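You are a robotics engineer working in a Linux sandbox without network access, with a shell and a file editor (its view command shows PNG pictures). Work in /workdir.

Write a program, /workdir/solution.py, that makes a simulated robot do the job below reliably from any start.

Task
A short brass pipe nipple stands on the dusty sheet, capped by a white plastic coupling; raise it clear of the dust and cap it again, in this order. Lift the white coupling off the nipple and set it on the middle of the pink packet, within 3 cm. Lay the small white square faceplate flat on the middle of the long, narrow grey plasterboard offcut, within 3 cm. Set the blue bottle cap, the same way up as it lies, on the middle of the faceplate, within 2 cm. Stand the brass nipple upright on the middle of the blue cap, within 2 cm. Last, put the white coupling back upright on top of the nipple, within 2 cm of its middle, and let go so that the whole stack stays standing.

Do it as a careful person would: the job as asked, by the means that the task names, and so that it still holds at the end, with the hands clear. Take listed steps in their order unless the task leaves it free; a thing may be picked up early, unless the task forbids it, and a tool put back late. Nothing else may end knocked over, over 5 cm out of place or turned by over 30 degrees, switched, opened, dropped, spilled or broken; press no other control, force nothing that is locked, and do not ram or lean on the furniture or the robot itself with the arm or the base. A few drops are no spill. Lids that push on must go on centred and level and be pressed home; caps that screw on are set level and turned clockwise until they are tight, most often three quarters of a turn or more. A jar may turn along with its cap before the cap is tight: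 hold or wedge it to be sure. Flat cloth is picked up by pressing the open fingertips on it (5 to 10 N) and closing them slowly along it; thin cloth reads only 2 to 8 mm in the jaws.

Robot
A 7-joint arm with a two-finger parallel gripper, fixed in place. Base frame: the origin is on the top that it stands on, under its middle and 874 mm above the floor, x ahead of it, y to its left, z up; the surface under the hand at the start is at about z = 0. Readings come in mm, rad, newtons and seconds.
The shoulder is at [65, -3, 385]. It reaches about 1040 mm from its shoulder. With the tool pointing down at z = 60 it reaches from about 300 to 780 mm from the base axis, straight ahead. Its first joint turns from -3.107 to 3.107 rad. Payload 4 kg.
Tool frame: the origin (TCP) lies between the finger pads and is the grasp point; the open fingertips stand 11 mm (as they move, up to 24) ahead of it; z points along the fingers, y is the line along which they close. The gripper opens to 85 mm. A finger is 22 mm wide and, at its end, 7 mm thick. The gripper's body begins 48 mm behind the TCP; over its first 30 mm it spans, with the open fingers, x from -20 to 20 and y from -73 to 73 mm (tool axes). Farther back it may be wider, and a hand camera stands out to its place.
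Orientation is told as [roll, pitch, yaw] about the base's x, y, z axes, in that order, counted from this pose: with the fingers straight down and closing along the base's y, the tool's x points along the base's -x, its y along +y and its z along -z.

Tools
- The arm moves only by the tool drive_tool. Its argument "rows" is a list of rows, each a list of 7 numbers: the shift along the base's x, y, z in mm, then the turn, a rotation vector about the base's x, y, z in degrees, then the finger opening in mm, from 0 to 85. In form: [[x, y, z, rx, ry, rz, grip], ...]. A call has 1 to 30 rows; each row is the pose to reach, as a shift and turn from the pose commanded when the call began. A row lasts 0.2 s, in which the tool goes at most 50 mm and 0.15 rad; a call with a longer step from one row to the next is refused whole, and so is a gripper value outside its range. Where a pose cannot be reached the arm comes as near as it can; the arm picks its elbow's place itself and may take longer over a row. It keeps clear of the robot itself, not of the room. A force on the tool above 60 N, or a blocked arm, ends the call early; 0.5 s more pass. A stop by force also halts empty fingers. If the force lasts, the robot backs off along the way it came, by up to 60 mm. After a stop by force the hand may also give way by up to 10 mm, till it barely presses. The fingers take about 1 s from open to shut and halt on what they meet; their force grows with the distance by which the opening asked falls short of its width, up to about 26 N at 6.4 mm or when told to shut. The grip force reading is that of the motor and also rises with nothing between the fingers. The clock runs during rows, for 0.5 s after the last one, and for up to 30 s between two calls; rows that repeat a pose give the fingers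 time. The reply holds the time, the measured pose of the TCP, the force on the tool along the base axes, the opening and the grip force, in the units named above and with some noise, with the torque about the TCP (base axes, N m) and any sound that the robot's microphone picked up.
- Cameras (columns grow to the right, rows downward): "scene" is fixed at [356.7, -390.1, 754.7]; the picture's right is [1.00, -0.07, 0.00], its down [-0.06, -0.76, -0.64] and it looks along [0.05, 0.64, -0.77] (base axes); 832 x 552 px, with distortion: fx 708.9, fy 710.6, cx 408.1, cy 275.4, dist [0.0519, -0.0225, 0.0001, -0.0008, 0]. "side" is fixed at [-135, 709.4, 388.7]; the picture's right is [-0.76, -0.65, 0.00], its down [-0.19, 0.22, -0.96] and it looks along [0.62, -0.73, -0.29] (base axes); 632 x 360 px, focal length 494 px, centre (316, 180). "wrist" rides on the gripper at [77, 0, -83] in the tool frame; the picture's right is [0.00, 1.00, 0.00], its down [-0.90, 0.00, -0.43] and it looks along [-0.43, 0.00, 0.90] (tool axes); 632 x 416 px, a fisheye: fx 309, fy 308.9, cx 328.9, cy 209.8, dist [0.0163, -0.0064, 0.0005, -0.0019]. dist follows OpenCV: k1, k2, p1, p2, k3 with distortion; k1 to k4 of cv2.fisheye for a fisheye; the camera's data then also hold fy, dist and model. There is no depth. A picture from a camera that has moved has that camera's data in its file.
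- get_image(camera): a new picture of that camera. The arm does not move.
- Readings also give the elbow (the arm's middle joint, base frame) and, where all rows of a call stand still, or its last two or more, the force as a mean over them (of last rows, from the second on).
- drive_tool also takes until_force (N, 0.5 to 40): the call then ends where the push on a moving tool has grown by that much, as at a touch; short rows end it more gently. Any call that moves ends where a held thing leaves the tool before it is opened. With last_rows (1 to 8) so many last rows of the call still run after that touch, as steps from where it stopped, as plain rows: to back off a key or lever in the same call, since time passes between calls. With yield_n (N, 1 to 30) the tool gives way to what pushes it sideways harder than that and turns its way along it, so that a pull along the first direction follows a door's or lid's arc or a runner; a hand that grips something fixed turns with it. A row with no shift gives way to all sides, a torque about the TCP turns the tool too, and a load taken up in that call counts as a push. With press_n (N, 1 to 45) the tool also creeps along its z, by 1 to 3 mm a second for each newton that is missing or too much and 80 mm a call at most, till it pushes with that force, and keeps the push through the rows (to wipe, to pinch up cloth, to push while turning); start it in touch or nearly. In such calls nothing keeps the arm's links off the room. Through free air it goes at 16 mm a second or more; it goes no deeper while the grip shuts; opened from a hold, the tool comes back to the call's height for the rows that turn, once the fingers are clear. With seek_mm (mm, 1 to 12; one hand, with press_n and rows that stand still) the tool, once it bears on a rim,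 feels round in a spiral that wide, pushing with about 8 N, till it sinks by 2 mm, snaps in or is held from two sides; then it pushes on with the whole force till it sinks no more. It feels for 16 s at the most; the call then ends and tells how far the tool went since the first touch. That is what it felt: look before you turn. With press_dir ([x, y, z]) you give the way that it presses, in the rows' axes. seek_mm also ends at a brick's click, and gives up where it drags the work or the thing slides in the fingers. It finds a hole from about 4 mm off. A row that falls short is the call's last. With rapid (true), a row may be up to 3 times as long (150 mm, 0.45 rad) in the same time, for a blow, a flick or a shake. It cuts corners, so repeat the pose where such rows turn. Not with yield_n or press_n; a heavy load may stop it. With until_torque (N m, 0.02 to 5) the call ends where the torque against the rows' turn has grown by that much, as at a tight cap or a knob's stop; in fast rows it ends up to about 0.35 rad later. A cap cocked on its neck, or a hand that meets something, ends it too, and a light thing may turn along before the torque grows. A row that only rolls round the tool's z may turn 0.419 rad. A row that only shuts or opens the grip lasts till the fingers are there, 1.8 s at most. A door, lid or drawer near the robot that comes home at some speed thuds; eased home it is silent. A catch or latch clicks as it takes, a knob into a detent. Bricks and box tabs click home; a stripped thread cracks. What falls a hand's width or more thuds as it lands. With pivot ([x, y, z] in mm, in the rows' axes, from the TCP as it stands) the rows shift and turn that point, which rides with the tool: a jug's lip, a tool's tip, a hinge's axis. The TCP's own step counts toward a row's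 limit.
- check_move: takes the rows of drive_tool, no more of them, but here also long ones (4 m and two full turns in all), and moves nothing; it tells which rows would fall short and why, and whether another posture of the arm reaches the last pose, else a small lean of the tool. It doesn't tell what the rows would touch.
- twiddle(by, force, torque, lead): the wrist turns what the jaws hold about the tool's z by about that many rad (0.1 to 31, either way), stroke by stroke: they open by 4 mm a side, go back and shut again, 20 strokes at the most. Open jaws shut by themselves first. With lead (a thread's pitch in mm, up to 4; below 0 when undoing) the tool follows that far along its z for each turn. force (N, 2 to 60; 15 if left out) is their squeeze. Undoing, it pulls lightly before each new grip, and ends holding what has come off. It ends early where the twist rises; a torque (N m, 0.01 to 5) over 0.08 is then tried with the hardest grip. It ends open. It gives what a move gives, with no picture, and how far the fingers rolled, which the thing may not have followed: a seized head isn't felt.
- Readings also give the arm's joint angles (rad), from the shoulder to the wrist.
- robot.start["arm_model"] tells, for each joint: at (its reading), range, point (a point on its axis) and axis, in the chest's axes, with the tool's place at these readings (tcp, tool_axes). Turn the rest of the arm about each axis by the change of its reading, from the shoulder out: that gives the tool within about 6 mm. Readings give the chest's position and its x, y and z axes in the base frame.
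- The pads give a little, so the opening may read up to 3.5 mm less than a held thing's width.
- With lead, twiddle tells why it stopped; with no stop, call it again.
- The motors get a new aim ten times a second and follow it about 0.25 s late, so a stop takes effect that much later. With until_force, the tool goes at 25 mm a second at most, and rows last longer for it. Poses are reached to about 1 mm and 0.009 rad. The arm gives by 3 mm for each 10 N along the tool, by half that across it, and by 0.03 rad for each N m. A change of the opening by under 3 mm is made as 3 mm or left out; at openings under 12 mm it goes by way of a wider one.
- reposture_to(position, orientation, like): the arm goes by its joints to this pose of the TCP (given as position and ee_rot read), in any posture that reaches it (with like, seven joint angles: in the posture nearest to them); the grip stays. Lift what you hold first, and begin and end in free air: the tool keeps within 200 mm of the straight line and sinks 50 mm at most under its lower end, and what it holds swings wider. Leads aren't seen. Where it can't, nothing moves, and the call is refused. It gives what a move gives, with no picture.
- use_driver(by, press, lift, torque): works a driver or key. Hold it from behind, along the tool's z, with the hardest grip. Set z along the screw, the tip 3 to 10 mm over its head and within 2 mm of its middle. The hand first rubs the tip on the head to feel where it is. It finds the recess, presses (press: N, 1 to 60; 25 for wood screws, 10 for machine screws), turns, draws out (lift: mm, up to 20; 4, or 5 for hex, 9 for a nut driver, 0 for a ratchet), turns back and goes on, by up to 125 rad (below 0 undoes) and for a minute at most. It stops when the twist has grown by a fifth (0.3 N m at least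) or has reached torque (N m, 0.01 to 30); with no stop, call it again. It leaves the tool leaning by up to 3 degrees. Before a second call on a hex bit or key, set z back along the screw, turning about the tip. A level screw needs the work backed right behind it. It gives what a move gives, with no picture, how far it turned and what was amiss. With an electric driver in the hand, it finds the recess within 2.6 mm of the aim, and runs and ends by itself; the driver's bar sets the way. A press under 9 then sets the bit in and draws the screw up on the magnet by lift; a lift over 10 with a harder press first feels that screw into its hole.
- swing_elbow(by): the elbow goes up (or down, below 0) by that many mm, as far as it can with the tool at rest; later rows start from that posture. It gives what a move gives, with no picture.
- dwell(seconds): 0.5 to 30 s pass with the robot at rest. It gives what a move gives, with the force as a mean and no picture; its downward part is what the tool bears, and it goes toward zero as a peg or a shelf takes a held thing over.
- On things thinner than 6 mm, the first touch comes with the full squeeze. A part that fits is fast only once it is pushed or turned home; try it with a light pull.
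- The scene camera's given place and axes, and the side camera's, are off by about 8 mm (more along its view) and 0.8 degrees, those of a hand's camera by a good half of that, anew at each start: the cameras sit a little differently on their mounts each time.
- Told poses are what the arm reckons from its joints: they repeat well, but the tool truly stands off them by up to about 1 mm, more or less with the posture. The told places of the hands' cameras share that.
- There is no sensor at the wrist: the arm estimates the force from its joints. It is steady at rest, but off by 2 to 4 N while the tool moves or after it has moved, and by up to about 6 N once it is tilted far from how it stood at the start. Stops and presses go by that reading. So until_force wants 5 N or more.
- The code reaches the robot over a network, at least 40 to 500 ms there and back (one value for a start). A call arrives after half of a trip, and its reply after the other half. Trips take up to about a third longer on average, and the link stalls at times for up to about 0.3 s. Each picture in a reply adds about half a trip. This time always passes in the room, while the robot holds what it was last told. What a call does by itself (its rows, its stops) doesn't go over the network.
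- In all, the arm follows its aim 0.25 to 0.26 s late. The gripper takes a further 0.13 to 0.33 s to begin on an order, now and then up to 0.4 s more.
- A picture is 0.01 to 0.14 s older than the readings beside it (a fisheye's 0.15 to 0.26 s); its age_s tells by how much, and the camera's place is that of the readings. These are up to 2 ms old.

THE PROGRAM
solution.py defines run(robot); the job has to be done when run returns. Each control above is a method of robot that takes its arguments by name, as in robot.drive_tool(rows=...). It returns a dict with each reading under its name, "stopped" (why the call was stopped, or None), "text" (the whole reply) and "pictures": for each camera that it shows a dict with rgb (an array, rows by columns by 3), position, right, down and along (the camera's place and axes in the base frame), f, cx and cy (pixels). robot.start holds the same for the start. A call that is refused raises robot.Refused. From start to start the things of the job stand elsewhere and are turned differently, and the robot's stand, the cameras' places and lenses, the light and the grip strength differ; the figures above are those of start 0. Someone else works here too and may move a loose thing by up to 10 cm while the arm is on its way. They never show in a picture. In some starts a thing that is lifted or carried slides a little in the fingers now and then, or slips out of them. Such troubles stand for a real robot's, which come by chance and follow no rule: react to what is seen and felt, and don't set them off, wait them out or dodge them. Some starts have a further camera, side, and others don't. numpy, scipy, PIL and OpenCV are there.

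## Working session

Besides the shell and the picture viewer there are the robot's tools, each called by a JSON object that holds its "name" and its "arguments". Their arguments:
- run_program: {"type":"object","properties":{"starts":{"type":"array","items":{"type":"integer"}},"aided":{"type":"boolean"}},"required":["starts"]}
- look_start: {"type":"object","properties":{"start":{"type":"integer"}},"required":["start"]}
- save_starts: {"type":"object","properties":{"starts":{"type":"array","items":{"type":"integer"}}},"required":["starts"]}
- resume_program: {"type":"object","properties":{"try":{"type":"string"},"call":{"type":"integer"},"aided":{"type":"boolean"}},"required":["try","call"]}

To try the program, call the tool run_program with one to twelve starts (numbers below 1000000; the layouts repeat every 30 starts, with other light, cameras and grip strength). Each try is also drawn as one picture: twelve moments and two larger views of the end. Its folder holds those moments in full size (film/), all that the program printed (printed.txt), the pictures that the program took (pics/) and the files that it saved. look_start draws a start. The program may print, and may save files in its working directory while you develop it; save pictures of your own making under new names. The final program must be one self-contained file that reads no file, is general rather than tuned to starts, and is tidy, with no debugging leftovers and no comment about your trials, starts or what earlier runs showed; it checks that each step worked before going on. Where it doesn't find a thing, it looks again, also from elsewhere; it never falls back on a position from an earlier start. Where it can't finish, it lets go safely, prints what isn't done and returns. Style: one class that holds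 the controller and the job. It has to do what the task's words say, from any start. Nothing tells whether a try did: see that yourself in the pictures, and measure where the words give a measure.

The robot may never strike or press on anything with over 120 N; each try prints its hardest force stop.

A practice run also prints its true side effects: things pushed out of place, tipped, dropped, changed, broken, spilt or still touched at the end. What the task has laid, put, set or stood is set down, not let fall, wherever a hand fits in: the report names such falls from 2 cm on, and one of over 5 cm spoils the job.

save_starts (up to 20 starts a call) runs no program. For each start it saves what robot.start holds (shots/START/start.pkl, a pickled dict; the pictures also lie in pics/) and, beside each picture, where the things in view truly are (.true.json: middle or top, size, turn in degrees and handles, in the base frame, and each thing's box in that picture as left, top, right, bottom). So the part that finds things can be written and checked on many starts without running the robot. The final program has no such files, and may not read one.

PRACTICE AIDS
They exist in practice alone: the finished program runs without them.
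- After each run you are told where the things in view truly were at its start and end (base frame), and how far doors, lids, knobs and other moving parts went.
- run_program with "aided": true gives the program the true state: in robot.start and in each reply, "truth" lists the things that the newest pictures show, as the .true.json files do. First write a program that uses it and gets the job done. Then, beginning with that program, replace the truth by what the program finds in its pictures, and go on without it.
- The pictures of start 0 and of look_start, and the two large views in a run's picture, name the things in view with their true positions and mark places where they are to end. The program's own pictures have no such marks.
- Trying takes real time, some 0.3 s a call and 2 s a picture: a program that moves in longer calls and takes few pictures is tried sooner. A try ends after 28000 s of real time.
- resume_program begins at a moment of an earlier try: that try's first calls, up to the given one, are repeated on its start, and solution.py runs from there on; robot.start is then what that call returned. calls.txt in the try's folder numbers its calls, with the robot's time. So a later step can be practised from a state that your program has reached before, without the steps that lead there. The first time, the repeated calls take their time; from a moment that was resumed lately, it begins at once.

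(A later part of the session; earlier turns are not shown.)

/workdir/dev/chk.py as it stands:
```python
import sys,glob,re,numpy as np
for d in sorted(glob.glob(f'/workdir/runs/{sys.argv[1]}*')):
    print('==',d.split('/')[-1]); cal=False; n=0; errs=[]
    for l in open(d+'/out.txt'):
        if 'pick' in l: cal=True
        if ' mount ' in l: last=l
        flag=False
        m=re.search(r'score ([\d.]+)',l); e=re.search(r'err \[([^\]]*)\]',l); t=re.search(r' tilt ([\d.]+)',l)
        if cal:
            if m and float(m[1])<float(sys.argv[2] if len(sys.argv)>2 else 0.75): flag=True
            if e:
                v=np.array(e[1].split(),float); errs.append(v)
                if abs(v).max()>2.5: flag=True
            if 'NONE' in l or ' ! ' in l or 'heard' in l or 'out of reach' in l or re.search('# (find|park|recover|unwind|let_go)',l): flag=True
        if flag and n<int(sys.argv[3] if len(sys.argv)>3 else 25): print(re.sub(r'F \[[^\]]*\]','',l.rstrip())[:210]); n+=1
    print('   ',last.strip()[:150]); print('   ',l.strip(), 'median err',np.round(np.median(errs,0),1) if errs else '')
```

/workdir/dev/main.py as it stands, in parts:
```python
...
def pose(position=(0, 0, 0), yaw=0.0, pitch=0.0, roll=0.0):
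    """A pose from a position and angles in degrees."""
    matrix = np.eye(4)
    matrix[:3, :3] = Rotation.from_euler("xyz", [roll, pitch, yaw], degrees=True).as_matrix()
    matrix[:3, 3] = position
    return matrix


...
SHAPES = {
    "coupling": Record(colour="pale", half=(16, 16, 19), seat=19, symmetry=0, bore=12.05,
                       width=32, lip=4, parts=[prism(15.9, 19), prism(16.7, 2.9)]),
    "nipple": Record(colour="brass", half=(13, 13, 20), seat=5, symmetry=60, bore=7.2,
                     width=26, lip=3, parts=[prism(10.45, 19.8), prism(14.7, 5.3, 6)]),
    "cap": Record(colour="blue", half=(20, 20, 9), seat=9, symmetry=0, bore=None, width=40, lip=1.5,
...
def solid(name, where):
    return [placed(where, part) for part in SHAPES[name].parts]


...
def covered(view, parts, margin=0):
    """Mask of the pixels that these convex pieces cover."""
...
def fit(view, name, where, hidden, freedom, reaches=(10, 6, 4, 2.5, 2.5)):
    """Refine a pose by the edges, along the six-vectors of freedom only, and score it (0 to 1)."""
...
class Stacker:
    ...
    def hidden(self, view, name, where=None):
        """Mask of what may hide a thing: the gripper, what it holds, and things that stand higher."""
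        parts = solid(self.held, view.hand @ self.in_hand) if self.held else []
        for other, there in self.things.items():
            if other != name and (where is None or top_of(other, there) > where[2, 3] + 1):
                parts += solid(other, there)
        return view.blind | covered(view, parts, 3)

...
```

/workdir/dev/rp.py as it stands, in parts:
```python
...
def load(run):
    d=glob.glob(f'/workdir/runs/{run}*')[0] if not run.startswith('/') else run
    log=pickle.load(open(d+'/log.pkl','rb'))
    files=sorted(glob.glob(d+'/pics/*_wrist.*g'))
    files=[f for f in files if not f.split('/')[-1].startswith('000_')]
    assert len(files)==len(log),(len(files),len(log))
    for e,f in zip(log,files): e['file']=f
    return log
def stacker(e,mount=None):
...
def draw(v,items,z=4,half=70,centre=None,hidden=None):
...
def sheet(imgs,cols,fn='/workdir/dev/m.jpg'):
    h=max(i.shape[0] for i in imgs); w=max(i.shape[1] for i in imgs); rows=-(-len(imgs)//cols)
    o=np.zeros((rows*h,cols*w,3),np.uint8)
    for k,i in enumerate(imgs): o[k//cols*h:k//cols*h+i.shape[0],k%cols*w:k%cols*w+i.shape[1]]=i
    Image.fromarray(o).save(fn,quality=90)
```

```bash
cd /workdir; python3 dev/chk.py 009 0.72 26 | cut -c1-190
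```

```text
== 009_start0
  66.2    hold 13 coupling [0.92 0.08 -9.37] tilt 4.4 score 0.64 err [0.3 -0.7 -0.2] ttilt 0
  93.5 ! approach RuntimeError('the faceplate slipped out of the fingers')
  93.5 ! place RuntimeError('the faceplate slipped out of the fingers')
  93.5 # recover 1
  99.3 # find faceplate
 154.0 ! approach RuntimeError('the cap slipped out of the fingers')
 154.0 ! place RuntimeError('the cap slipped out of the fingers')
 154.0 # recover 1
 159.6 # find cap
 196.1 # unwind
    31.0 mount [-75.67 -4.23 78.34] [0.26 -0.08 -0.21] 0f:0.34 0o:0.36 1f:0.35 1o:0.49 1c:0.10 2f:0.23 2o:0.53 2c:0.17 3f:0.23 3o:0.38 4f:0.17 4o:0.18 5f:
    297.5 real 975 cpu 11 median err [-0.1 -0.3  0. ]
== 009_start10
 187.4 ! STAGED SLIP coupling 1 0
 197.9 ! approach RuntimeError('the coupling slipped out of the fingers')
 197.9 ! place RuntimeError('the coupling slipped out of the fingers')
 197.9 # recover 1
 201.6 # find coupling
 213.7    spot 46 coupling [278.4 49.4 16.0] yaw 6.3 tilt 90 score 0.65 vis 1.00 err [1.4 0.4 1.0] ttilt 90 1.1s
 217.9    spot 47 coupling NONE [277.0, 49.0, 15.0] 0.7s
 217.9 ! reach_for False
 221.2 # find coupling
 233.1    spot 50 coupling [278.7 49.5 16.0] yaw 6.5 tilt 90 score 0.65 vis 1.00 err [1.7 0.5 1.0] ttilt 90 1.0s
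 238.0    spot 51 coupling NONE [277.0, 49.0, 15.0] 0.7s
 238.0 ! reach_for False
 241.2 # find coupling
 252.2    spot 54 coupling [278.2 49.4 16.0] yaw 6.5 tilt 90 score 0.63 vis 1.00 err [1.2 0.4 1.0] ttilt 90 1.2s
 256.5    spot 55 coupling NONE [277.0, 49.0, 15.0] 0.8s
 256.5 ! reach_for False
 259.8 # find coupling
 271.6    spot 58 coupling [278.5 49.4 16.0] yaw 6.5 tilt 90 score 0.65 vis 1.00 err [1.5 0.4 1.0] ttilt 90 1.2s
 275.8    spot 59 coupling NONE [277.0, 49.0, 15.0] 0.7s
 275.8 ! reach_for False
 279.1 # find coupling
 291.7    spot 62 coupling NONE [277.0, 49.0, 15.0] 1.2s
 291.7 ! reach_for False
 295.1 # find coupling
 306.1    spot 65 coupling NONE [277.0, 49.0, 15.0] 1.3s
 306.1 ! reach_for False
    30.9 mount [-79.58 -2.94 79.04] [0.03 -0.04 0.40] 0f:0.30 0o:0.21 0c:0.11 1f:0.26 1o:0.22 1c:0.12 2f:0.20 2o:0.37 3f:0.31 4f:0.23 5f:0.23 5o:0.21 6f:0
    2152.0 real 10937 cpu 346 median err [0.8 0.5 1. ]
== 009_start12
 148.8 ! STAGED SLIP nipple 1 0
 159.2 ! approach RuntimeError('the nipple slipped out of the fingers')
 159.2 ! place RuntimeError('the nipple slipped out of the fingers')
 159.2 # recover 1
 163.9 # find nipple
 165.9    spot 36 nipple [450.9 202.6 32.5] yaw -2.1 tilt 0 score 0.92 vis 0.93 err [-3.1 -1.4 -9.5] ttilt 0 0.1s
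 170.8    spot 37 nipple [453.1 202.6 32.5] yaw -2.3 tilt 0 score 0.78 vis 0.93 err [-0.9 -1.4 -9.5] ttilt 0 0.6s
 177.3    spot 38 nipple [454.5 203.4 41.5] yaw 57.2 tilt 0 score 0.68 vis 1.00 err [0.5 -0.6 -0.5] ttilt 0 0.7s
 177.3 ! reach_for False
 183.9    spot 39 nipple [454.4 204.3 41.5] yaw 57.2 tilt 0 score 0.69 vis 1.00 err [0.4 0.3 -0.5] ttilt 0 0.5s
 188.2    spot 40 nipple [454.5 203.8 41.5] yaw 57.2 tilt 0 score 0.66 vis 1.00 err [0.5 -0.2 -0.5] ttilt 0 0.5s
 192.1 ! reach_for False
 202.9    spot 42 nipple [454.5 203.6 41.5] yaw 57.2 tilt 0 score 0.66 vis 1.00 err [0.5 -0.4 -0.5] ttilt 0 0.8s
 207.9 ! reach_for False
 222.3 ! reach_for False
 236.3    spot 46 nipple [454.7 204.0 41.5] yaw 57.8 tilt 0 score 0.67 vis 1.00 err [0.7 0.0 -0.5] ttilt 0 0.5s
 240.4    spot 47 nipple NONE [454.0, 204.0, 41.0] 0.6s
 240.4 ! reach_for False
 242.7 # find nipple
 254.7    spot 50 nipple [454.6 203.7 41.5] yaw -2.6 tilt 0 score 0.65 vis 1.00 err [0.6 -0.3 -0.5] ttilt 0 0.8s
 258.7 ! reach_for False
 264.8    spot 51 nipple [454.5 204.1 41.5] yaw -2.3 tilt 0 score 0.68 vis 1.00 err [0.5 0.1 -0.5] ttilt 0 0.6s
 269.4    spot 52 nipple [454.9 204.2 41.5] yaw -2.5 tilt 0 score 0.66 vis 1.00 err [0.9 0.2 -0.5] ttilt 0 0.5s
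 273.3    spot 53 nipple NONE [454.0, 204.0, 42.0] 0.8s
 273.3 ! reach_for False
 276.0 # find nipple
    30.2 mount [-74.97 1.11 80.74] [0.13 0.04 -0.25] 0f:0.20 1o:0.32 1c:0.19 2f:0.12 2c:0.17 3f:0.16 3c:0.24 4f:0.15 5o:0.30 5c:0.24 6o:0.34 6c:0.23
    508.3 real 2028 cpu 36 median err [ 0.5 -0.2 -0.5]
== 009_start21
  82.7    hold 13 coupling [0.38 -0.18 -9.61] tilt 4.0 score 0.69 err [-1.0 -0.3 -0.5] ttilt 0
    41.3 mount [-77.09 -8.27 82.43] [0.37 -0.34 0.38] 0f:0.14 0o:0.52 0c:0.16 1f:0.17 1o:0.57 1c:0.14 2f:0.15 2o:0.44 3f:0.13 4f:0.18 5f:0.16 5o:0.19 6f:0
    277.1 real 864 cpu 9 median err [-0.2  0.1  0. ]
== 009_start4
  56.5 ! STAGED SLIP coupling 0.5 40
  67.9 ! approach RuntimeError('the coupling slipped out of the fingers')
  67.9 ! place RuntimeError('the coupling slipped out of the fingers')
  67.9 # recover 1
  75.0    spot 11 offcut [473.6 219.0 6.2] yaw -0.1 tilt 0 score 0.97 vis 0.55 err [-6.4 -1.0 0.2] ttilt 0 0.0s
  75.0 # find coupling
  96.8 # park
 137.0    hold 22 coupling [-0.79 0.03 -8.79] tilt 0.2 score 0.67 err [0.2 0.1 -0.2] ttilt 0
 139.6    hold 23 coupling [-0.80 -0.01 -8.78] tilt 0.2 score 0.68 err [-0.0 -0.1 -0.6] ttilt 0
 144.7    hold 24 coupling [-0.11 -0.08 -9.34] tilt 0.2 score 0.65 err [-0.2 0.3 -0.2] ttilt 0
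 179.2    spot 30 offcut NONE [480.0, 220.0, 6.0] 0.1s
 179.2 # find offcut
 185.5    spot 31 offcut NONE [480.0, 220.0, 6.0] 0.1s
    32.7 mount [-71.66 -1.43 81.10] [-0.03 -0.38 0.73] 0f:0.31 1f:0.28 1o:0.30 1c:0.12 2f:0.15 3f:0.32 3o:0.37 4f:0.20 5f:0.28 6f:0.16
    340.2 real 1133 cpu 11 median err [-0.2 -0.1  0. ]
== 009_start7
  72.5    hold 13 coupling [0.71 0.16 -9.86] tilt 4.2 score 0.70 err [0.3 0.2 -0.5] ttilt 0
 176.9 ! STAGED SLIP nipple 0.4 -40
 183.5   drive 11 [0.0 0.0 0.0 -8.4 39.1 0.0] -> [637.5 143.4 44.6] [0.3 -26.4 -168.3]  op 25.5 q [0.50 0.04 -0.51 1.94 -0.02]  out of reach, approached as far as the arm can: row 7 (row 7: 
 183.5 ! approach RuntimeError('the arm fell short of its path')
 183.5 ! place RuntimeError('the arm fell short of its path')
 183.5 # recover 1
 183.5 # park
    34.0 mount [-81.45 5.04 86.73] [0.37 0.09 0.10] 0f:0.30 0c:0.31 1f:0.16 1o:0.41 1c:0.21 2f:0.21 3f:0.27 3o:0.44 3c:0.29 4f:0.15 4c:0.28 5f:0.17 6f:0.2
    286.3 real 954 cpu 11 median err [ 0.2 -0.2  0. ]
== 009_start8
  90.3 ! STAGED SLIP faceplate 0.75 0
  96.6 ! approach RuntimeError('the faceplate slipped out of the fingers')
  96.6 ! place RuntimeError('the faceplate slipped out of the fingers')
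  96.6 # recover 1
 102.0 # find faceplate
 104.3    spot 20 faceplate [406.3 29.5 4.5] yaw -2.6 tilt 0 score 0.81 vis 0.58 err [-0.7 -0.5 -8.5] ttilt 12 0.1s
 117.8    spot 22 faceplate NONE [407.0, 30.0, 13.0] 0.1s
 117.8 ! reach_for False
 119.3 # find faceplate
 123.1    spot 23 faceplate [405.8 29.5 4.5] yaw -2.5 tilt 0 score 0.77 vis 0.59 err [-1.2 -0.5 -8.5] ttilt 12 0.1s
    31.4 mount [-71.63 -3.52 78.12] [0.24 0.32 0.07] 0f:0.22 0o:0.25 1f:0.12 1o:0.24 1c:0.27 2f:0.20 3f:0.26 3o:0.60 3c:0.20 4f:0.15 4o:0.29 5f:0.14 5o:0.
    273.8 real 861 cpu 11 median err [-0.3 -0.7  0. ]
== 009_start9
 114.1 ! STAGED SLIP cap 0.95 0
 121.5 ! approach RuntimeError('the cap slipped out of the fingers')
 121.5 ! place RuntimeError('the cap slipped out of the fingers')
 121.5 # recover 1
 126.3 # find cap
    29.9 mount [-78.61 4.81 90.16] [-0.24 -0.47 0.13] 0f:0.35 0o:0.30 0c:0.12 1f:0.25 1o:0.33 1c:0.12 2f:0.25 2o:0.50 3f:0.27 3o:0.44 4f:0.25 5f:0.16 6f:0
    228.1 real 764 cpu 10 median err [0.7 0.8 0. ]
```

View /workdir/runs/009_start10/film.png

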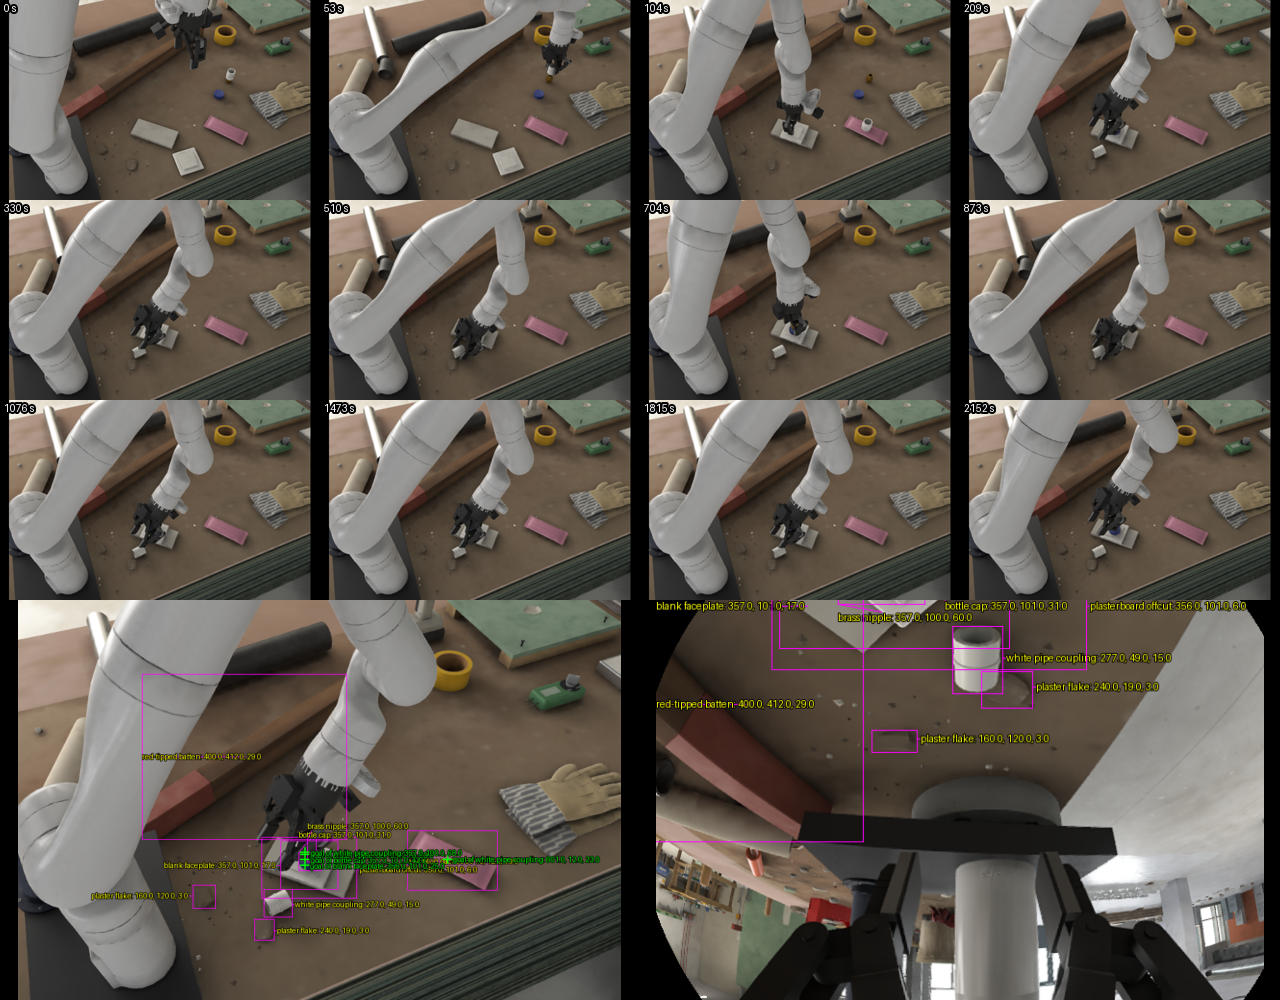

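```bash
cd /workdir/dev && cat > t4.py <<'EOF'
from rp import *
ims=[]
def show(run,n,name,w=None,z=3,half=80):
    L=load(run); s,v=stacker(L[n]); w=s.things.get(name) if w is None else w
    h=s.hidden(v,name,w); r=M.fit(v,name,w,h,M.SLIDE); print(run,n,name,round(r.score,2),r.pose[:3,3].round(1), 'colour',v.colours[M.SHAPES[name].colour][(M.covered(v,M.solid(name,r.pose))>0)&(h==0)].mean())
    ims.append(draw(v,[(name,r.pose)],z,half,hidden=h))
show('009_start10',46,'coupling'); show('009_start10',47,'coupling')
show('009_start12',39,'nipple'); show('009_start12',40,'nipple')
show('009_start4',30,'offcut',z=1,half=240); show('009_start4',31,'offcut',load('009_start4')[30]['things']['offcut'],z=1,half=240)
sheet(ims,3)
EOF
python3 t4.py; f(){ awk -v a=$2 -v b=$3 '$1>=a && $1<=b' ../runs/009_start$1/out.txt | sed -e 's/ q \[[^]]*\]//' | cut -c1-200; }; f 12 183 210; echo; f 8 102 150
```

```text
009_start10 46 coupling 0.08 [274.9  47.6  16. ] colour 0.30758822
009_start10 47 coupling 0.03 [274.3  49.2  16. ] colour 0.2734019
009_start12 39 nipple 0.69 [454.4 204.3  41.5] colour 0.5005015
009_start12 40 nipple 0.66 [454.5 203.8  41.5] colour 0.56189495
009_start4 30 offcut 0.47 [474.6 219.9   6.2] colour 0.9958158
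009_start4 31 offcut 1.0 [479.6 220.1   6.2] colour 0.9994611
 183.9   drive 13 [3.3 -2.7 -0.4 -0.1 0.2 59.4] -> [452.1 199.4 134.7] [0.2 24.8 -122.9] F [-1.2 -0.2 -1.1] op 44.5 
 183.9  look 39
 183.9    spot 39 nipple [454.4 204.3 41.5] yaw 57.2 tilt 0 score 0.69 vis 1.00 err [0.4 0.3 -0.5] ttilt 0 0.5s
 186.3   drive 6 [-0.1 1.2 0.0 0.2 0.0 0.2] -> [452.3 200.6 134.6] [-0.3 24.9 -122.7] F [-2.4 0.9 -2.5] op 44.5 
 188.2   drive 6 [-0.3 0.0 -39.7 -0.1 -0.3 -0.2] -> [451.7 200.7 94.6] [0.1 25.2 -122.9] F [-1.7 -0.4 -0.7] op 44.5 
 188.2  look 40
 188.2    spot 40 nipple [454.5 203.8 41.5] yaw 57.2 tilt 0 score 0.66 vis 1.00 err [0.5 -0.2 -0.5] ttilt 0 0.5s
 192.1   drive 12 [-0.0 -0.0 -43.7 0.0 0.0 0.0] -> [452.4 200.7 56.0] [0.4 25.5 -122.8] F [-1.5 1.6 2.1] op 44.5 stopped in row 12: the force on the tool changed by as much as was ask
 192.1 ! reach_for False
 193.9   drive 6 [0.0 0.0 55.3 0.0 0.0 0.0] -> [452.3 200.9 111.9] [0.3 25.5 -122.9] F [-1.4 0.0 -0.5] op 44.5 
 193.9 # reach_for nipple
 194.9   drive 2 [0.0 0.0 23.0 0.0 0.0 0.0] -> [452.7 200.9 133.9] [0.3 25.5 -122.8] F [-0.4 1.7 -2.6] op 44.5 
 198.1   drive 13 [-2.5 3.1 1.0 0.0 0.6 -59.9] -> [450.5 204.5 135.4] [-0.2 24.9 177.0] F [-1.2 2.3 -1.0] op 44.5 
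 198.1  look 41
 198.1    spot 41 nipple [454.7 203.8 41.5] yaw 57.3 tilt 0 score 0.79 vis 1.00 err [0.7 -0.2 -0.5] ttilt 0 0.7s
 200.9   drive 6 [-0.2 -0.5 0.0 -0.2 -0.1 0.3] -> [449.0 203.3 135.3] [0.2 25.2 177.2] F [-1.5 2.0 -0.4] op 44.5 
 202.9   drive 7 [1.3 0.7 -40.4 0.2 0.2 0.2] -> [450.9 204.6 94.7] [-0.1 24.9 177.6] F [-0.6 0.3 -0.2] op 44.5 
 202.9  look 42
 202.9    spot 42 nipple [454.5 203.6 41.5] yaw 57.2 tilt 0 score 0.66 vis 1.00 err [0.5 -0.4 -0.5] ttilt 0 0.8s
 204.8   drive 2 [-0.4 -0.5 0.1 0.0 0.0 0.0] -> [450.2 203.8 94.7] [-0.1 24.9 177.6] F [0.2 0.8 -0.8] op 44.5 
 207.9   drive 12 [-0.0 -0.0 -43.8 0.0 0.0 0.0] -> [451.2 205.2 57.0] [-0.5 25.2 177.4] F [-0.4 -0.8 0.1] op 44.5 stopped in row 12: the force on the tool changed by as much as was ask
 207.9 ! reach_for False
 209.7   drive 6 [0.0 0.0 54.3 0.0 0.0 0.0] -> [451.1 205.2 110.8] [-0.4 25.2 177.4] F [-0.7 0.9 -0.3] op 44.5 
 209.7 # reach_for nipple

 102.0   drive 7 [0.1 0.2 -0.3 0.1 0.1 13.0] -> [408.3 46.8 174.6] [0.2 0.0 -172.3] F [0.1 -0.5 -0.4] op 73.2 
 102.0  look 19
 102.0    spot 19 offcut [394.8 82.7 6.2] yaw -2.8 tilt 0 score 0.81 vis 1.00 err [-0.2 -0.3 0.2] ttilt 0 0.0s
 102.0 # find faceplate
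 104.3   drive 6 [-1.7 -0.0 0.0 0.2 0.0 -0.0] -> [407.2 47.1 174.7] [-0.3 -0.2 -172.4] F [1.2 0.2 -0.8] op 73.2 
 104.3  look 20
 104.3    spot 20 faceplate [406.3 29.5 4.5] yaw -2.6 tilt 0 score 0.81 vis 0.58 err [-0.7 -0.5 -8.5] ttilt 12 0.1s
 104.3 # pick faceplate
 104.3 # reach_for faceplate
 106.4   drive 3 [0.0 0.0 0.0 0.0 0.0 0.0] -> [406.4 46.8 174.6] [-0.3 -0.2 -172.4] F [1.3 -0.5 -0.2] op 85.2 
 110.5   drive 17 [-0.3 -22.5 -10.0 19.9 -18.7 78.4] -> [406.1 24.2 165.1] [0.1 25.3 -92.7] F [0.4 -1.1 0.9] op 85.2 
 110.5  look 21
 110.5    spot 21 faceplate [406.8 30.3 15.2] yaw -2.8 tilt 12 score 1.00 vis 0.57 err [-0.2 0.3 2.2] ttilt 12 0.2s
 115.3   drive 18 [0.6 4.5 0.0 -8.9 29.4 -85.4] -> [406.7 28.6 164.3] [-12.4 0.1 177.8] F [0.2 -1.3 0.0] op 85.2 
 117.8   drive 9 [0.0 0.1 -128.6 -0.3 0.2 -0.5] -> [406.5 28.7 35.8] [-11.9 -0.2 176.8] F [1.3 -0.5 0.2] op 85.2 
 117.8  look 22
 117.8    spot 22 faceplate NONE [407.0, 30.0, 13.0] 0.1s
 117.8 ! reach_for False
 119.3   drive 2 [0.0 0.0 10.2 0.0 0.0 0.0] -> [406.2 28.7 46.5] [-11.9 -0.2 176.8] F [0.5 -0.8 0.8] op 85.2 
 119.3 # reach_for faceplate
 119.3 # find faceplate
 121.0   drive 5 [0.0 0.0 83.5 0.0 0.0 0.0] -> [406.9 29.2 130.0] [-11.8 -0.2 176.8] F [0.0 -1.4 0.8] op 85.2 
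 123.1   drive 7 [-0.1 1.1 0.0 -11.8 -0.4 8.2] -> [406.4 29.8 129.8] [-0.1 0.1 -174.7] F [0.7 -0.6 1.1] op 85.2 
 123.1  look 23
 123.1    spot 23 faceplate [405.8 29.5 4.5] yaw -2.5 tilt 0 score 0.77 vis 0.59 err [-1.2 -0.5 -8.5] ttilt 12 0.1s
 127.5   drive 17 [-0.8 -5.5 0.0 19.6 -18.8 80.8] -> [405.8 24.2 130.0] [0.0 25.0 -92.7] F [0.8 -1.0 0.2] op 85.2 
 127.5  look 24
 127.5    spot 24 faceplate [407.2 29.5 14.5] yaw -2.8 tilt 13 score 1.00 vis 0.58 err [0.2 -0.5 1.5] ttilt 12 0.1s
 132.2   drive 18 [1.4 3.5 0.0 -8.1 30.2 -85.2] -> [407.2 28.5 129.9] [-13.3 -0.7 177.2] F [2.0 -0.7 0.2] op 85.2 
 134.5   drive 8 [0.0 -0.8 -94.9 -0.1 -0.4 0.0] -> [406.7 27.2 34.8] [-13.2 -0.2 177.2] F [0.0 -1.0 1.0] op 85.2 
 134.5  look 25
 134.5    spot 25 faceplate [406.8 29.3 13.5] yaw -2.8 tilt 12 score 0.99 vis 0.57 err [-0.2 -0.7 0.5] ttilt 12 0.1s
 137.7   drive 10 [-0.0 -0.0 -17.8 0.0 0.0 0.0] -> [407.3 26.1 20.5] [-12.8 -0.1 177.1] F [0.6 0.4 2.5] op 85.5 stopped in row 10: the force on the tool changed by as much as was ask
 138.7   drive 2 [0.0 0.0 0.9 0.0 0.0 0.0] -> [407.2 25.9 20.9] [-12.8 -0.1 177.1] F [0.9 -0.2 1.3] op 85.2 
 138.7  look 26
 138.7    spot 26 faceplate [406.6 28.3 13.5] yaw -2.8 tilt 12 score 0.82 vis 0.85 err [-0.4 -0.7 0.5] ttilt 12 0.0s
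 140.9   drive 3 [0.0 0.0 0.0 0.0 0.0 0.0] -> [407.8 25.6 22.2] [-12.9 0.0 177.1] F [1.0 -1.7 2.5] op 82.0 
 142.6   drive 5 [0.0 0.0 16.0 0.0 0.0 0.0] -> [407.0 26.4 36.6] [-12.8 0.0 177.1] F [0.1 -1.3 -0.6] op 82.0 
 142.6  look 27
 142.6    hold 27 faceplate [1.24 0.45 -9.81] tilt 0.3 score 0.89 err [-1.2 -0.8 -0.1] ttilt 12
 142.6 # place offcut 15
 142.6 # approach offcut
 144.0   drive 2 [0.0 0.0 7.3 0.0 0.0 0.0] -> [406.8 25.9 44.0] [-12.9 0.0 177.1] F [1.0 -1.0 -0.4] op 82.0 
 146.3   drive 8 [-10.8 57.2 2.8 -12.9 0.3 0.1] -> [396.3 83.2 47.0] [-0.1 0.3 177.4] F [1.3 -0.9 -0.5] op 82.0 
 146.3  look 28
 146.3    hold 28 faceplate [1.35 0.22 -12.71] tilt 0.3 score 0.97 err [-1.0 -0.9 -0.7] ttilt 1
 146.3    spot 28 offcut [394.5 82.2 6.2] yaw -2.8 tilt 0 score 0.99 vis 0.54 err [-0.5 -0.8 0.2] ttilt 0 0.0s
 148.5   drive 6 [-0.5 -0.8 -5.3 -0.1 -0.0 -0.2] -> [395.9 82.1 41.8] [-0.1 0.2 176.9] F [-0.2 0.3 -0.6] op 82.0 
 148.5  look 29
 148.5    hold 29 faceplate [1.32 0.22 -12.70] tilt 0.3 score 0.97 err [-0.4 -1.0 -0.9] ttilt 0
 148.5    spot 29 offcut [394.6 82.3 6.2] yaw -2.8 tilt 0 score 0.99 vis 0.55 err [-0.4 -0.7 0.2] ttilt 0 0.0s
```

View /workdir/dev/m.jpg

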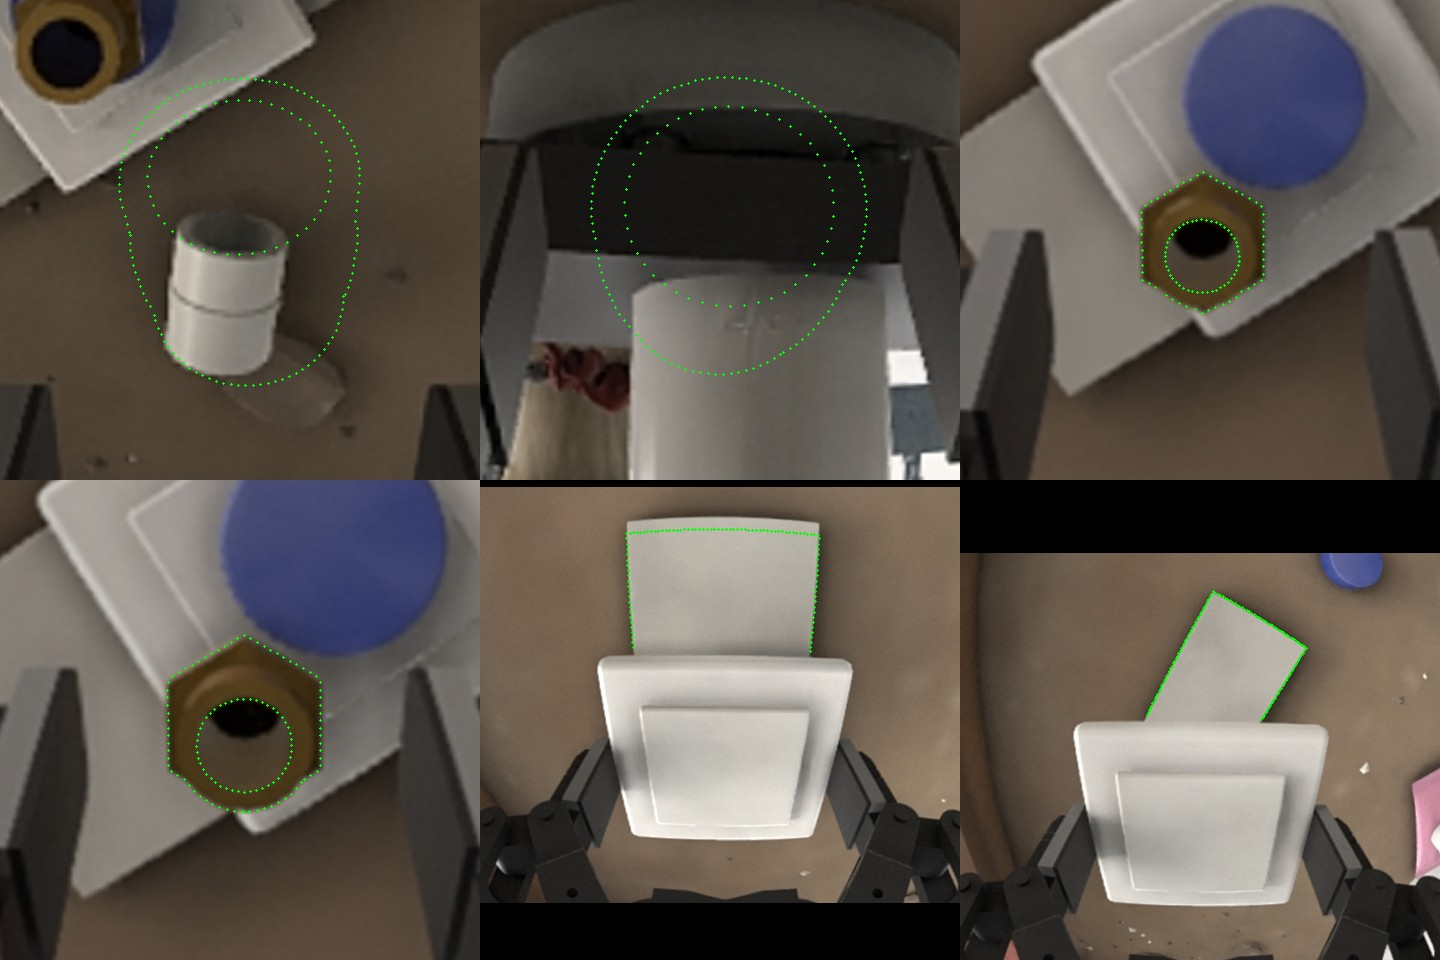

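```bash
cd /workdir/dev && sed -i "s|files=sorted(glob.glob(d+'/pics/\*_wrist.\*g'))|files=sorted(glob.glob(d+'/pics/*_wrist.*g'),key=lambda f:int(f.split('/')[-1].split('_')[0]))|" rp.py && cat > t4.py <<'EOF'
from rp import *
ims=[]
def show(run,n,name,w=None,z=3,half=80):
    L=load(run); s,v=stacker(L[n]); w=s.things.get(name) if w is None else w
    h=s.hidden(v,name,w); r=M.fit(v,name,w,h,M.SLIDE); print(run,n,name,round(r.score,2),r.pose[:3,3].round(1), 'colour',v.colours[M.SHAPES[name].colour][(M.covered(v,M.solid(name,r.pose))>0)&(h==0)].mean())
    ims.append(draw(v,[(name,r.pose)],z,half,hidden=h))
show('009_start10',45,'coupling');show('009_start10',46,'coupling'); show('009_start10',47,'coupling')
show('009_start4',11,'offcut',z=1,half=240); show('009_start4',14,'coupling');show('009_start4',15,'coupling')
sheet(ims,3)
EOF
python3 t4.py; f(){ awk -v a=$2 -v b=$3 '$1>=a && $1<=b' ../runs/009_start$1/out.txt | cut -c1-200; }; f 4 75 118
```

```text
009_start10 45 coupling 0.81 [277.5  49.5  16. ] colour 0.8790328
009_start10 46 coupling 0.65 [278.4  49.4  16. ] colour 0.7594592
009_start10 47 coupling 0.43 [279.2  49.1  16. ] colour 0.6197932
009_start4 11 offcut 0.97 [473.6 219.    6.2] colour 0.9940031
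009_start4 14 coupling 0.98 [616.2  84.9  16. ] colour 0.9900267
009_start4 15 coupling 0.94 [616.4  84.9  16. ] colour 0.9198771
  75.0   drive 12 [-0.5 -0.6 -0.4 -16.5 41.1 -24.9] -> [629.2 86.3 174.2] [0.3 0.0 -171.4] F [-0.4 -0.8 1.2] op 23.0 q [0.46 1.33 -0.41 1.02 0.29] 
  75.0  look 11
  75.0    spot 11 cap [632.4 187.6 9.0] yaw 0.3 tilt 0 score 1.00 vis 1.00 err [-0.6 -0.4 0.0] ttilt 0 0.0s
  75.0    spot 11 offcut [473.6 219.0 6.2] yaw -0.1 tilt 0 score 0.97 vis 0.55 err [-6.4 -1.0 0.2] ttilt 0 0.0s
  75.0    spot 11 faceplate [366.3 7.2 4.5] yaw 82.8 tilt 0 score 0.97 vis 0.58 err [-0.7 -0.8 -0.5] ttilt 0 0.0s
  75.0 # find coupling
  77.6   drive 6 [5.6 4.3 0.0 0.3 0.1 0.4] -> [635.0 90.5 174.2] [-0.2 0.3 -170.9] F [2.2 -0.2 1.3] op 23.0 q [0.46 1.31 -0.41 1.03 0.29] 
  77.6  look 12
  77.6    spot 12 coupling [616.7 85.2 16.0] yaw 29.5 tilt 90 score 0.99 vis 1.00 err [0.7 0.2 1.0] ttilt 90 0.3s
  77.6 # pick coupling
  77.6 # reach_for coupling
  80.5   drive 3 [0.0 0.0 0.0 0.0 0.0 0.0] -> [635.1 90.8 174.6] [-0.4 0.1 -170.9] F [1.1 -0.1 0.6] op 50.6 q [0.45 1.31 -0.41 1.03 0.29] 
  84.2   drive 13 [-28.3 -11.2 -16.4 17.9 -52.2 18.6] -> [606.9 79.2 158.5] [0.0 54.9 -150.5] F [-1.0 -1.4 0.3] op 50.6 q [-0.85 2.22 0.06 -0.66 1.01] 
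  84.2  look 13
  84.2    spot 13 coupling [616.7 85.1 16.0] yaw 29.2 tilt 90 score 0.93 vis 1.00 err [0.7 0.1 1.0] ttilt 90 0.0s
  86.7   drive 6 [-0.1 0.3 0.0 0.1 -0.1 -0.3] -> [606.8 79.3 158.5] [0.0 54.9 -150.5] F [-1.0 -1.3 0.3] op 50.6 q [-0.85 2.22 0.06 -0.66 1.01] 
  89.1   drive 8 [-0.0 0.2 -98.5 0.1 -0.1 -0.3] -> [606.5 80.3 59.5] [0.1 54.9 -150.9] F [-0.8 -1.2 1.9] op 50.6 q [-0.76 2.14 0.20 -0.79 1.07] 
  89.1  look 14
  89.1    spot 14 coupling [616.2 84.9 16.0] yaw 29.7 tilt 90 score 0.98 vis 1.00 err [0.2 -0.1 1.0] ttilt 90 0.0s
  92.4   drive 10 [-0.0 -0.0 -35.5 0.0 0.0 0.0] -> [607.0 80.0 24.0] [0.0 54.9 -150.9] F [1.7 0.1 -0.2] op 49.9 q [-0.72 2.09 0.27 -0.80 1.08] 
  92.4  look 15
  92.4    spot 15 coupling [616.4 84.9 16.0] yaw 29.8 tilt 90 score 0.94 vis 1.00 err [0.4 -0.1 1.0] ttilt 90 0.0s
  95.0   drive 3 [0.0 0.0 0.0 0.0 0.0 0.0] -> [606.9 80.0 24.1] [0.0 54.9 -150.9] F [1.4 0.3 0.1] op 32.0 q [-0.72 2.09 0.27 -0.80 1.08] 
  96.8   drive 5 [0.0 0.0 16.0 0.0 0.0 0.0] -> [606.9 79.6 40.0] [0.0 54.9 -150.9] F [2.3 -1.3 0.1] op 32.0 q [-0.73 2.11 0.24 -0.79 1.07] 
  96.8  look 16
  96.8    hold 16 coupling [0.34 -0.11 -12.94] tilt 35.1 score 1.00 err [-0.1 -0.3 1.3] ttilt 90
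  96.8 # park
  98.9   drive 3 [0.0 0.0 13.8 0.0 0.0 0.0] -> [606.4 80.0 53.7] [0.0 54.9 -150.9] F [-0.8 -1.5 -1.7] op 32.0 q [-0.74 2.13 0.22 -0.79 1.06] 
 104.0   drive 20 [15.7 0.1 0.1 6.0 93.9 -50.9] -> [621.7 80.1 53.8] [0.0 -34.8 143.7] F [-0.9 -1.8 0.5] op 32.0 q [0.47 0.56 -0.75 1.74 -0.42] 
 108.7   drive 28 [-0.0 -0.0 -40.0 0.0 0.0 0.0] -> [622.4 80.5 30.3] [0.1 -34.7 143.8] F [-1.4 -1.4 2.9] op 32.0 q [0.46 0.52 -0.75 1.72 -0.42] stopped in row 20: the force on the tool changed by as m
 108.7 # release
 110.5   drive 3 [0.0 0.0 0.0 0.0 0.0 0.0] -> [622.4 80.6 30.2] [0.0 -34.7 143.8] F [-1.3 -1.1 2.2] op 49.9 q [0.46 0.52 -0.75 1.72 -0.42] 
 113.6   drive 11 [0.0 0.0 73.0 0.0 0.0 0.0] -> [622.4 80.2 102.7] [0.0 -34.7 143.8] F [-0.4 -3.1 0.1] op 49.9 q [0.45 0.59 -0.72 1.79 -0.43] 
 113.6  look 17
 113.6    spot 17 coupling [615.4 85.6 19.0] yaw 144.2 tilt 0 score 1.00 vis 1.00 err [-0.6 -0.4 0.0] ttilt 0 0.0s
 113.6 # pick coupling
 113.6 # reach_for coupling
 115.4   drive 2 [0.0 0.0 6.8 0.0 0.0 0.0] -> [622.1 80.2 110.0] [0.0 -34.7 143.8] F [-1.1 -2.7 0.9] op 49.9 q [0.45 0.59 -0.72 1.79 -0.43] 
```

View /workdir/dev/m.jpg

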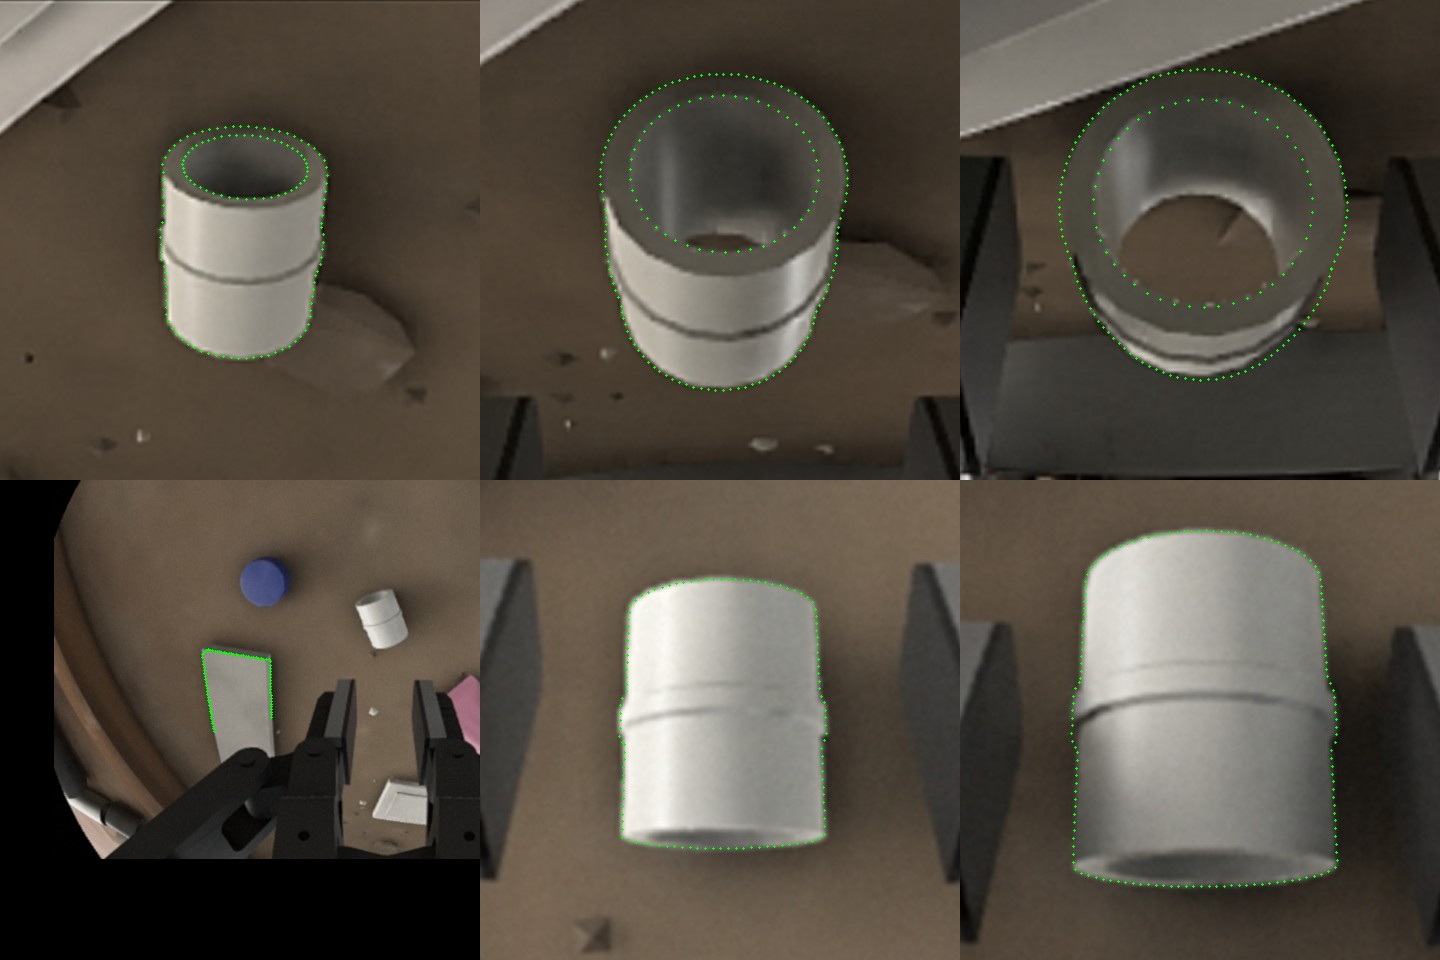

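```bash
cd /workdir && for d in runs/00[789]_*; do echo -n "$d: "; awk '/# pick nipple/{p=1} /# pick coupling/{p=0} p&&/spot.*nipple/{match($0,/yaw [-0-9.]+/); y=substr($0,RSTART+4,RLENGTH-4)} p&&/drive/{match($0,/op [0-9.]+/); o=substr($0,RSTART+3,RLENGTH-3)+0; if(o<35&&n<9){ if(!n){match($0,/\] \[[-0-9. ]+\] F/); printf "model yaw %s hand %s ops", y, substr($0,RSTART+2,RLENGTH-4)}; printf " %s",o; n++}} END{print ""}' $d/out.txt; done; cd dev; cat > t5.py <<'EOF'
from rp import *
ims=[]
for run,ns in (('008_start0',(32,33,34)),('007_start1',(32,33,34))):
  L=load(run)
  for n in ns:
    s,v=stacker(L[n]); ims.append(cv2.resize(v.raw[110:300,230:430],None,fx=2.4,fy=2.4,interpolation=cv2.INTER_CUBIC))
sheet(ims,3)
EOF
python3 t5.py
```

```text
runs/007_start1: model yaw 30.0 hand [-0.2 8.1 -148.5] ops 29.5 29.5 29.5 29.5 29.5 29.5 29.5
runs/008_start0: model yaw 30.1 hand [-0.2 8.0 -149.0] ops 29.7 29.7 29.7 29.7 29.7 29.7 29.7 29.7 29.7
runs/008_start11: model yaw 30.3 hand [0.0 7.9 -148.5] ops 29.6 29.6 29.6 29.2 29.2 29.2 29.2
runs/008_start14: model yaw 30.7 hand [0.4 -0.1 179.0] ops 25.6 25.6 25.6 25.6 25.6 25.6
runs/008_start19: model yaw 30.1 hand [0.2 8.0 -148.8] ops 29.6 29.6 29.6 29.6 29.6 29.6 29.6
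runs/008_start2: model yaw 30.3 hand [-0.2 8.4 179.3] ops 25.5 25.5 25.5 25.5 25.5 25.5 25.5
runs/008_start21: model yaw 29.7 hand [0.2 8.1 -151.6] ops 29.5 29.5 29.5 29.5 29.5 29.5 29.5 29.5 29.5
runs/008_start3: model yaw 30.0 hand [0.1 8.0 -149.5] ops 29.6 29.6 29.6 29.6 29.6 29.6 29.6
runs/008_start6: model yaw 29.9 hand [-0.2 8.0 -151.1] ops 29.7 29.7 29.7 29.7 29.7 29.7
runs/009_start0: model yaw 30.3 hand [-0.3 4.2 178.0] ops 25.5 25.5 26 26 26 26 26
runs/009_start10: model yaw 30.3 hand [-0.2 4.4 179.0] ops 25.6 25.6 25.6 25.6 25.6 25.6 25.6
runs/009_start12: model yaw 29.5 hand [0.0 4.1 -179.7] ops 25.6 25.6 25.6 25.6 17.3 17.3 17.3 17.3 17.3
runs/009_start21: model yaw 30.2 hand [-0.1 3.6 -151.1] ops 29.5 29.5 29.5 29.5 29.5 29.5 29.5
runs/009_start4: model yaw 29.8 hand [0.1 4.1 -151.6] ops 29.4 29.4 29.4 29.4 29.4 29.4 29.4
runs/009_start7: model yaw 30.0 hand [-0.1 3.8 -179.1] ops 25.5 25.5 25.5 25.5 25.5 25.5 29.6 29.6 29.6
runs/009_start8: model yaw 30.5 hand [0.2 4.1 176.2] ops 25.6 25.6 25.6 25.6 25.6 25.6 25.6
runs/009_start9: model yaw 29.4 hand [-0.1 4.0 177.6] ops 25.6 25.6 25.6 25.6 25.6 25.6
```

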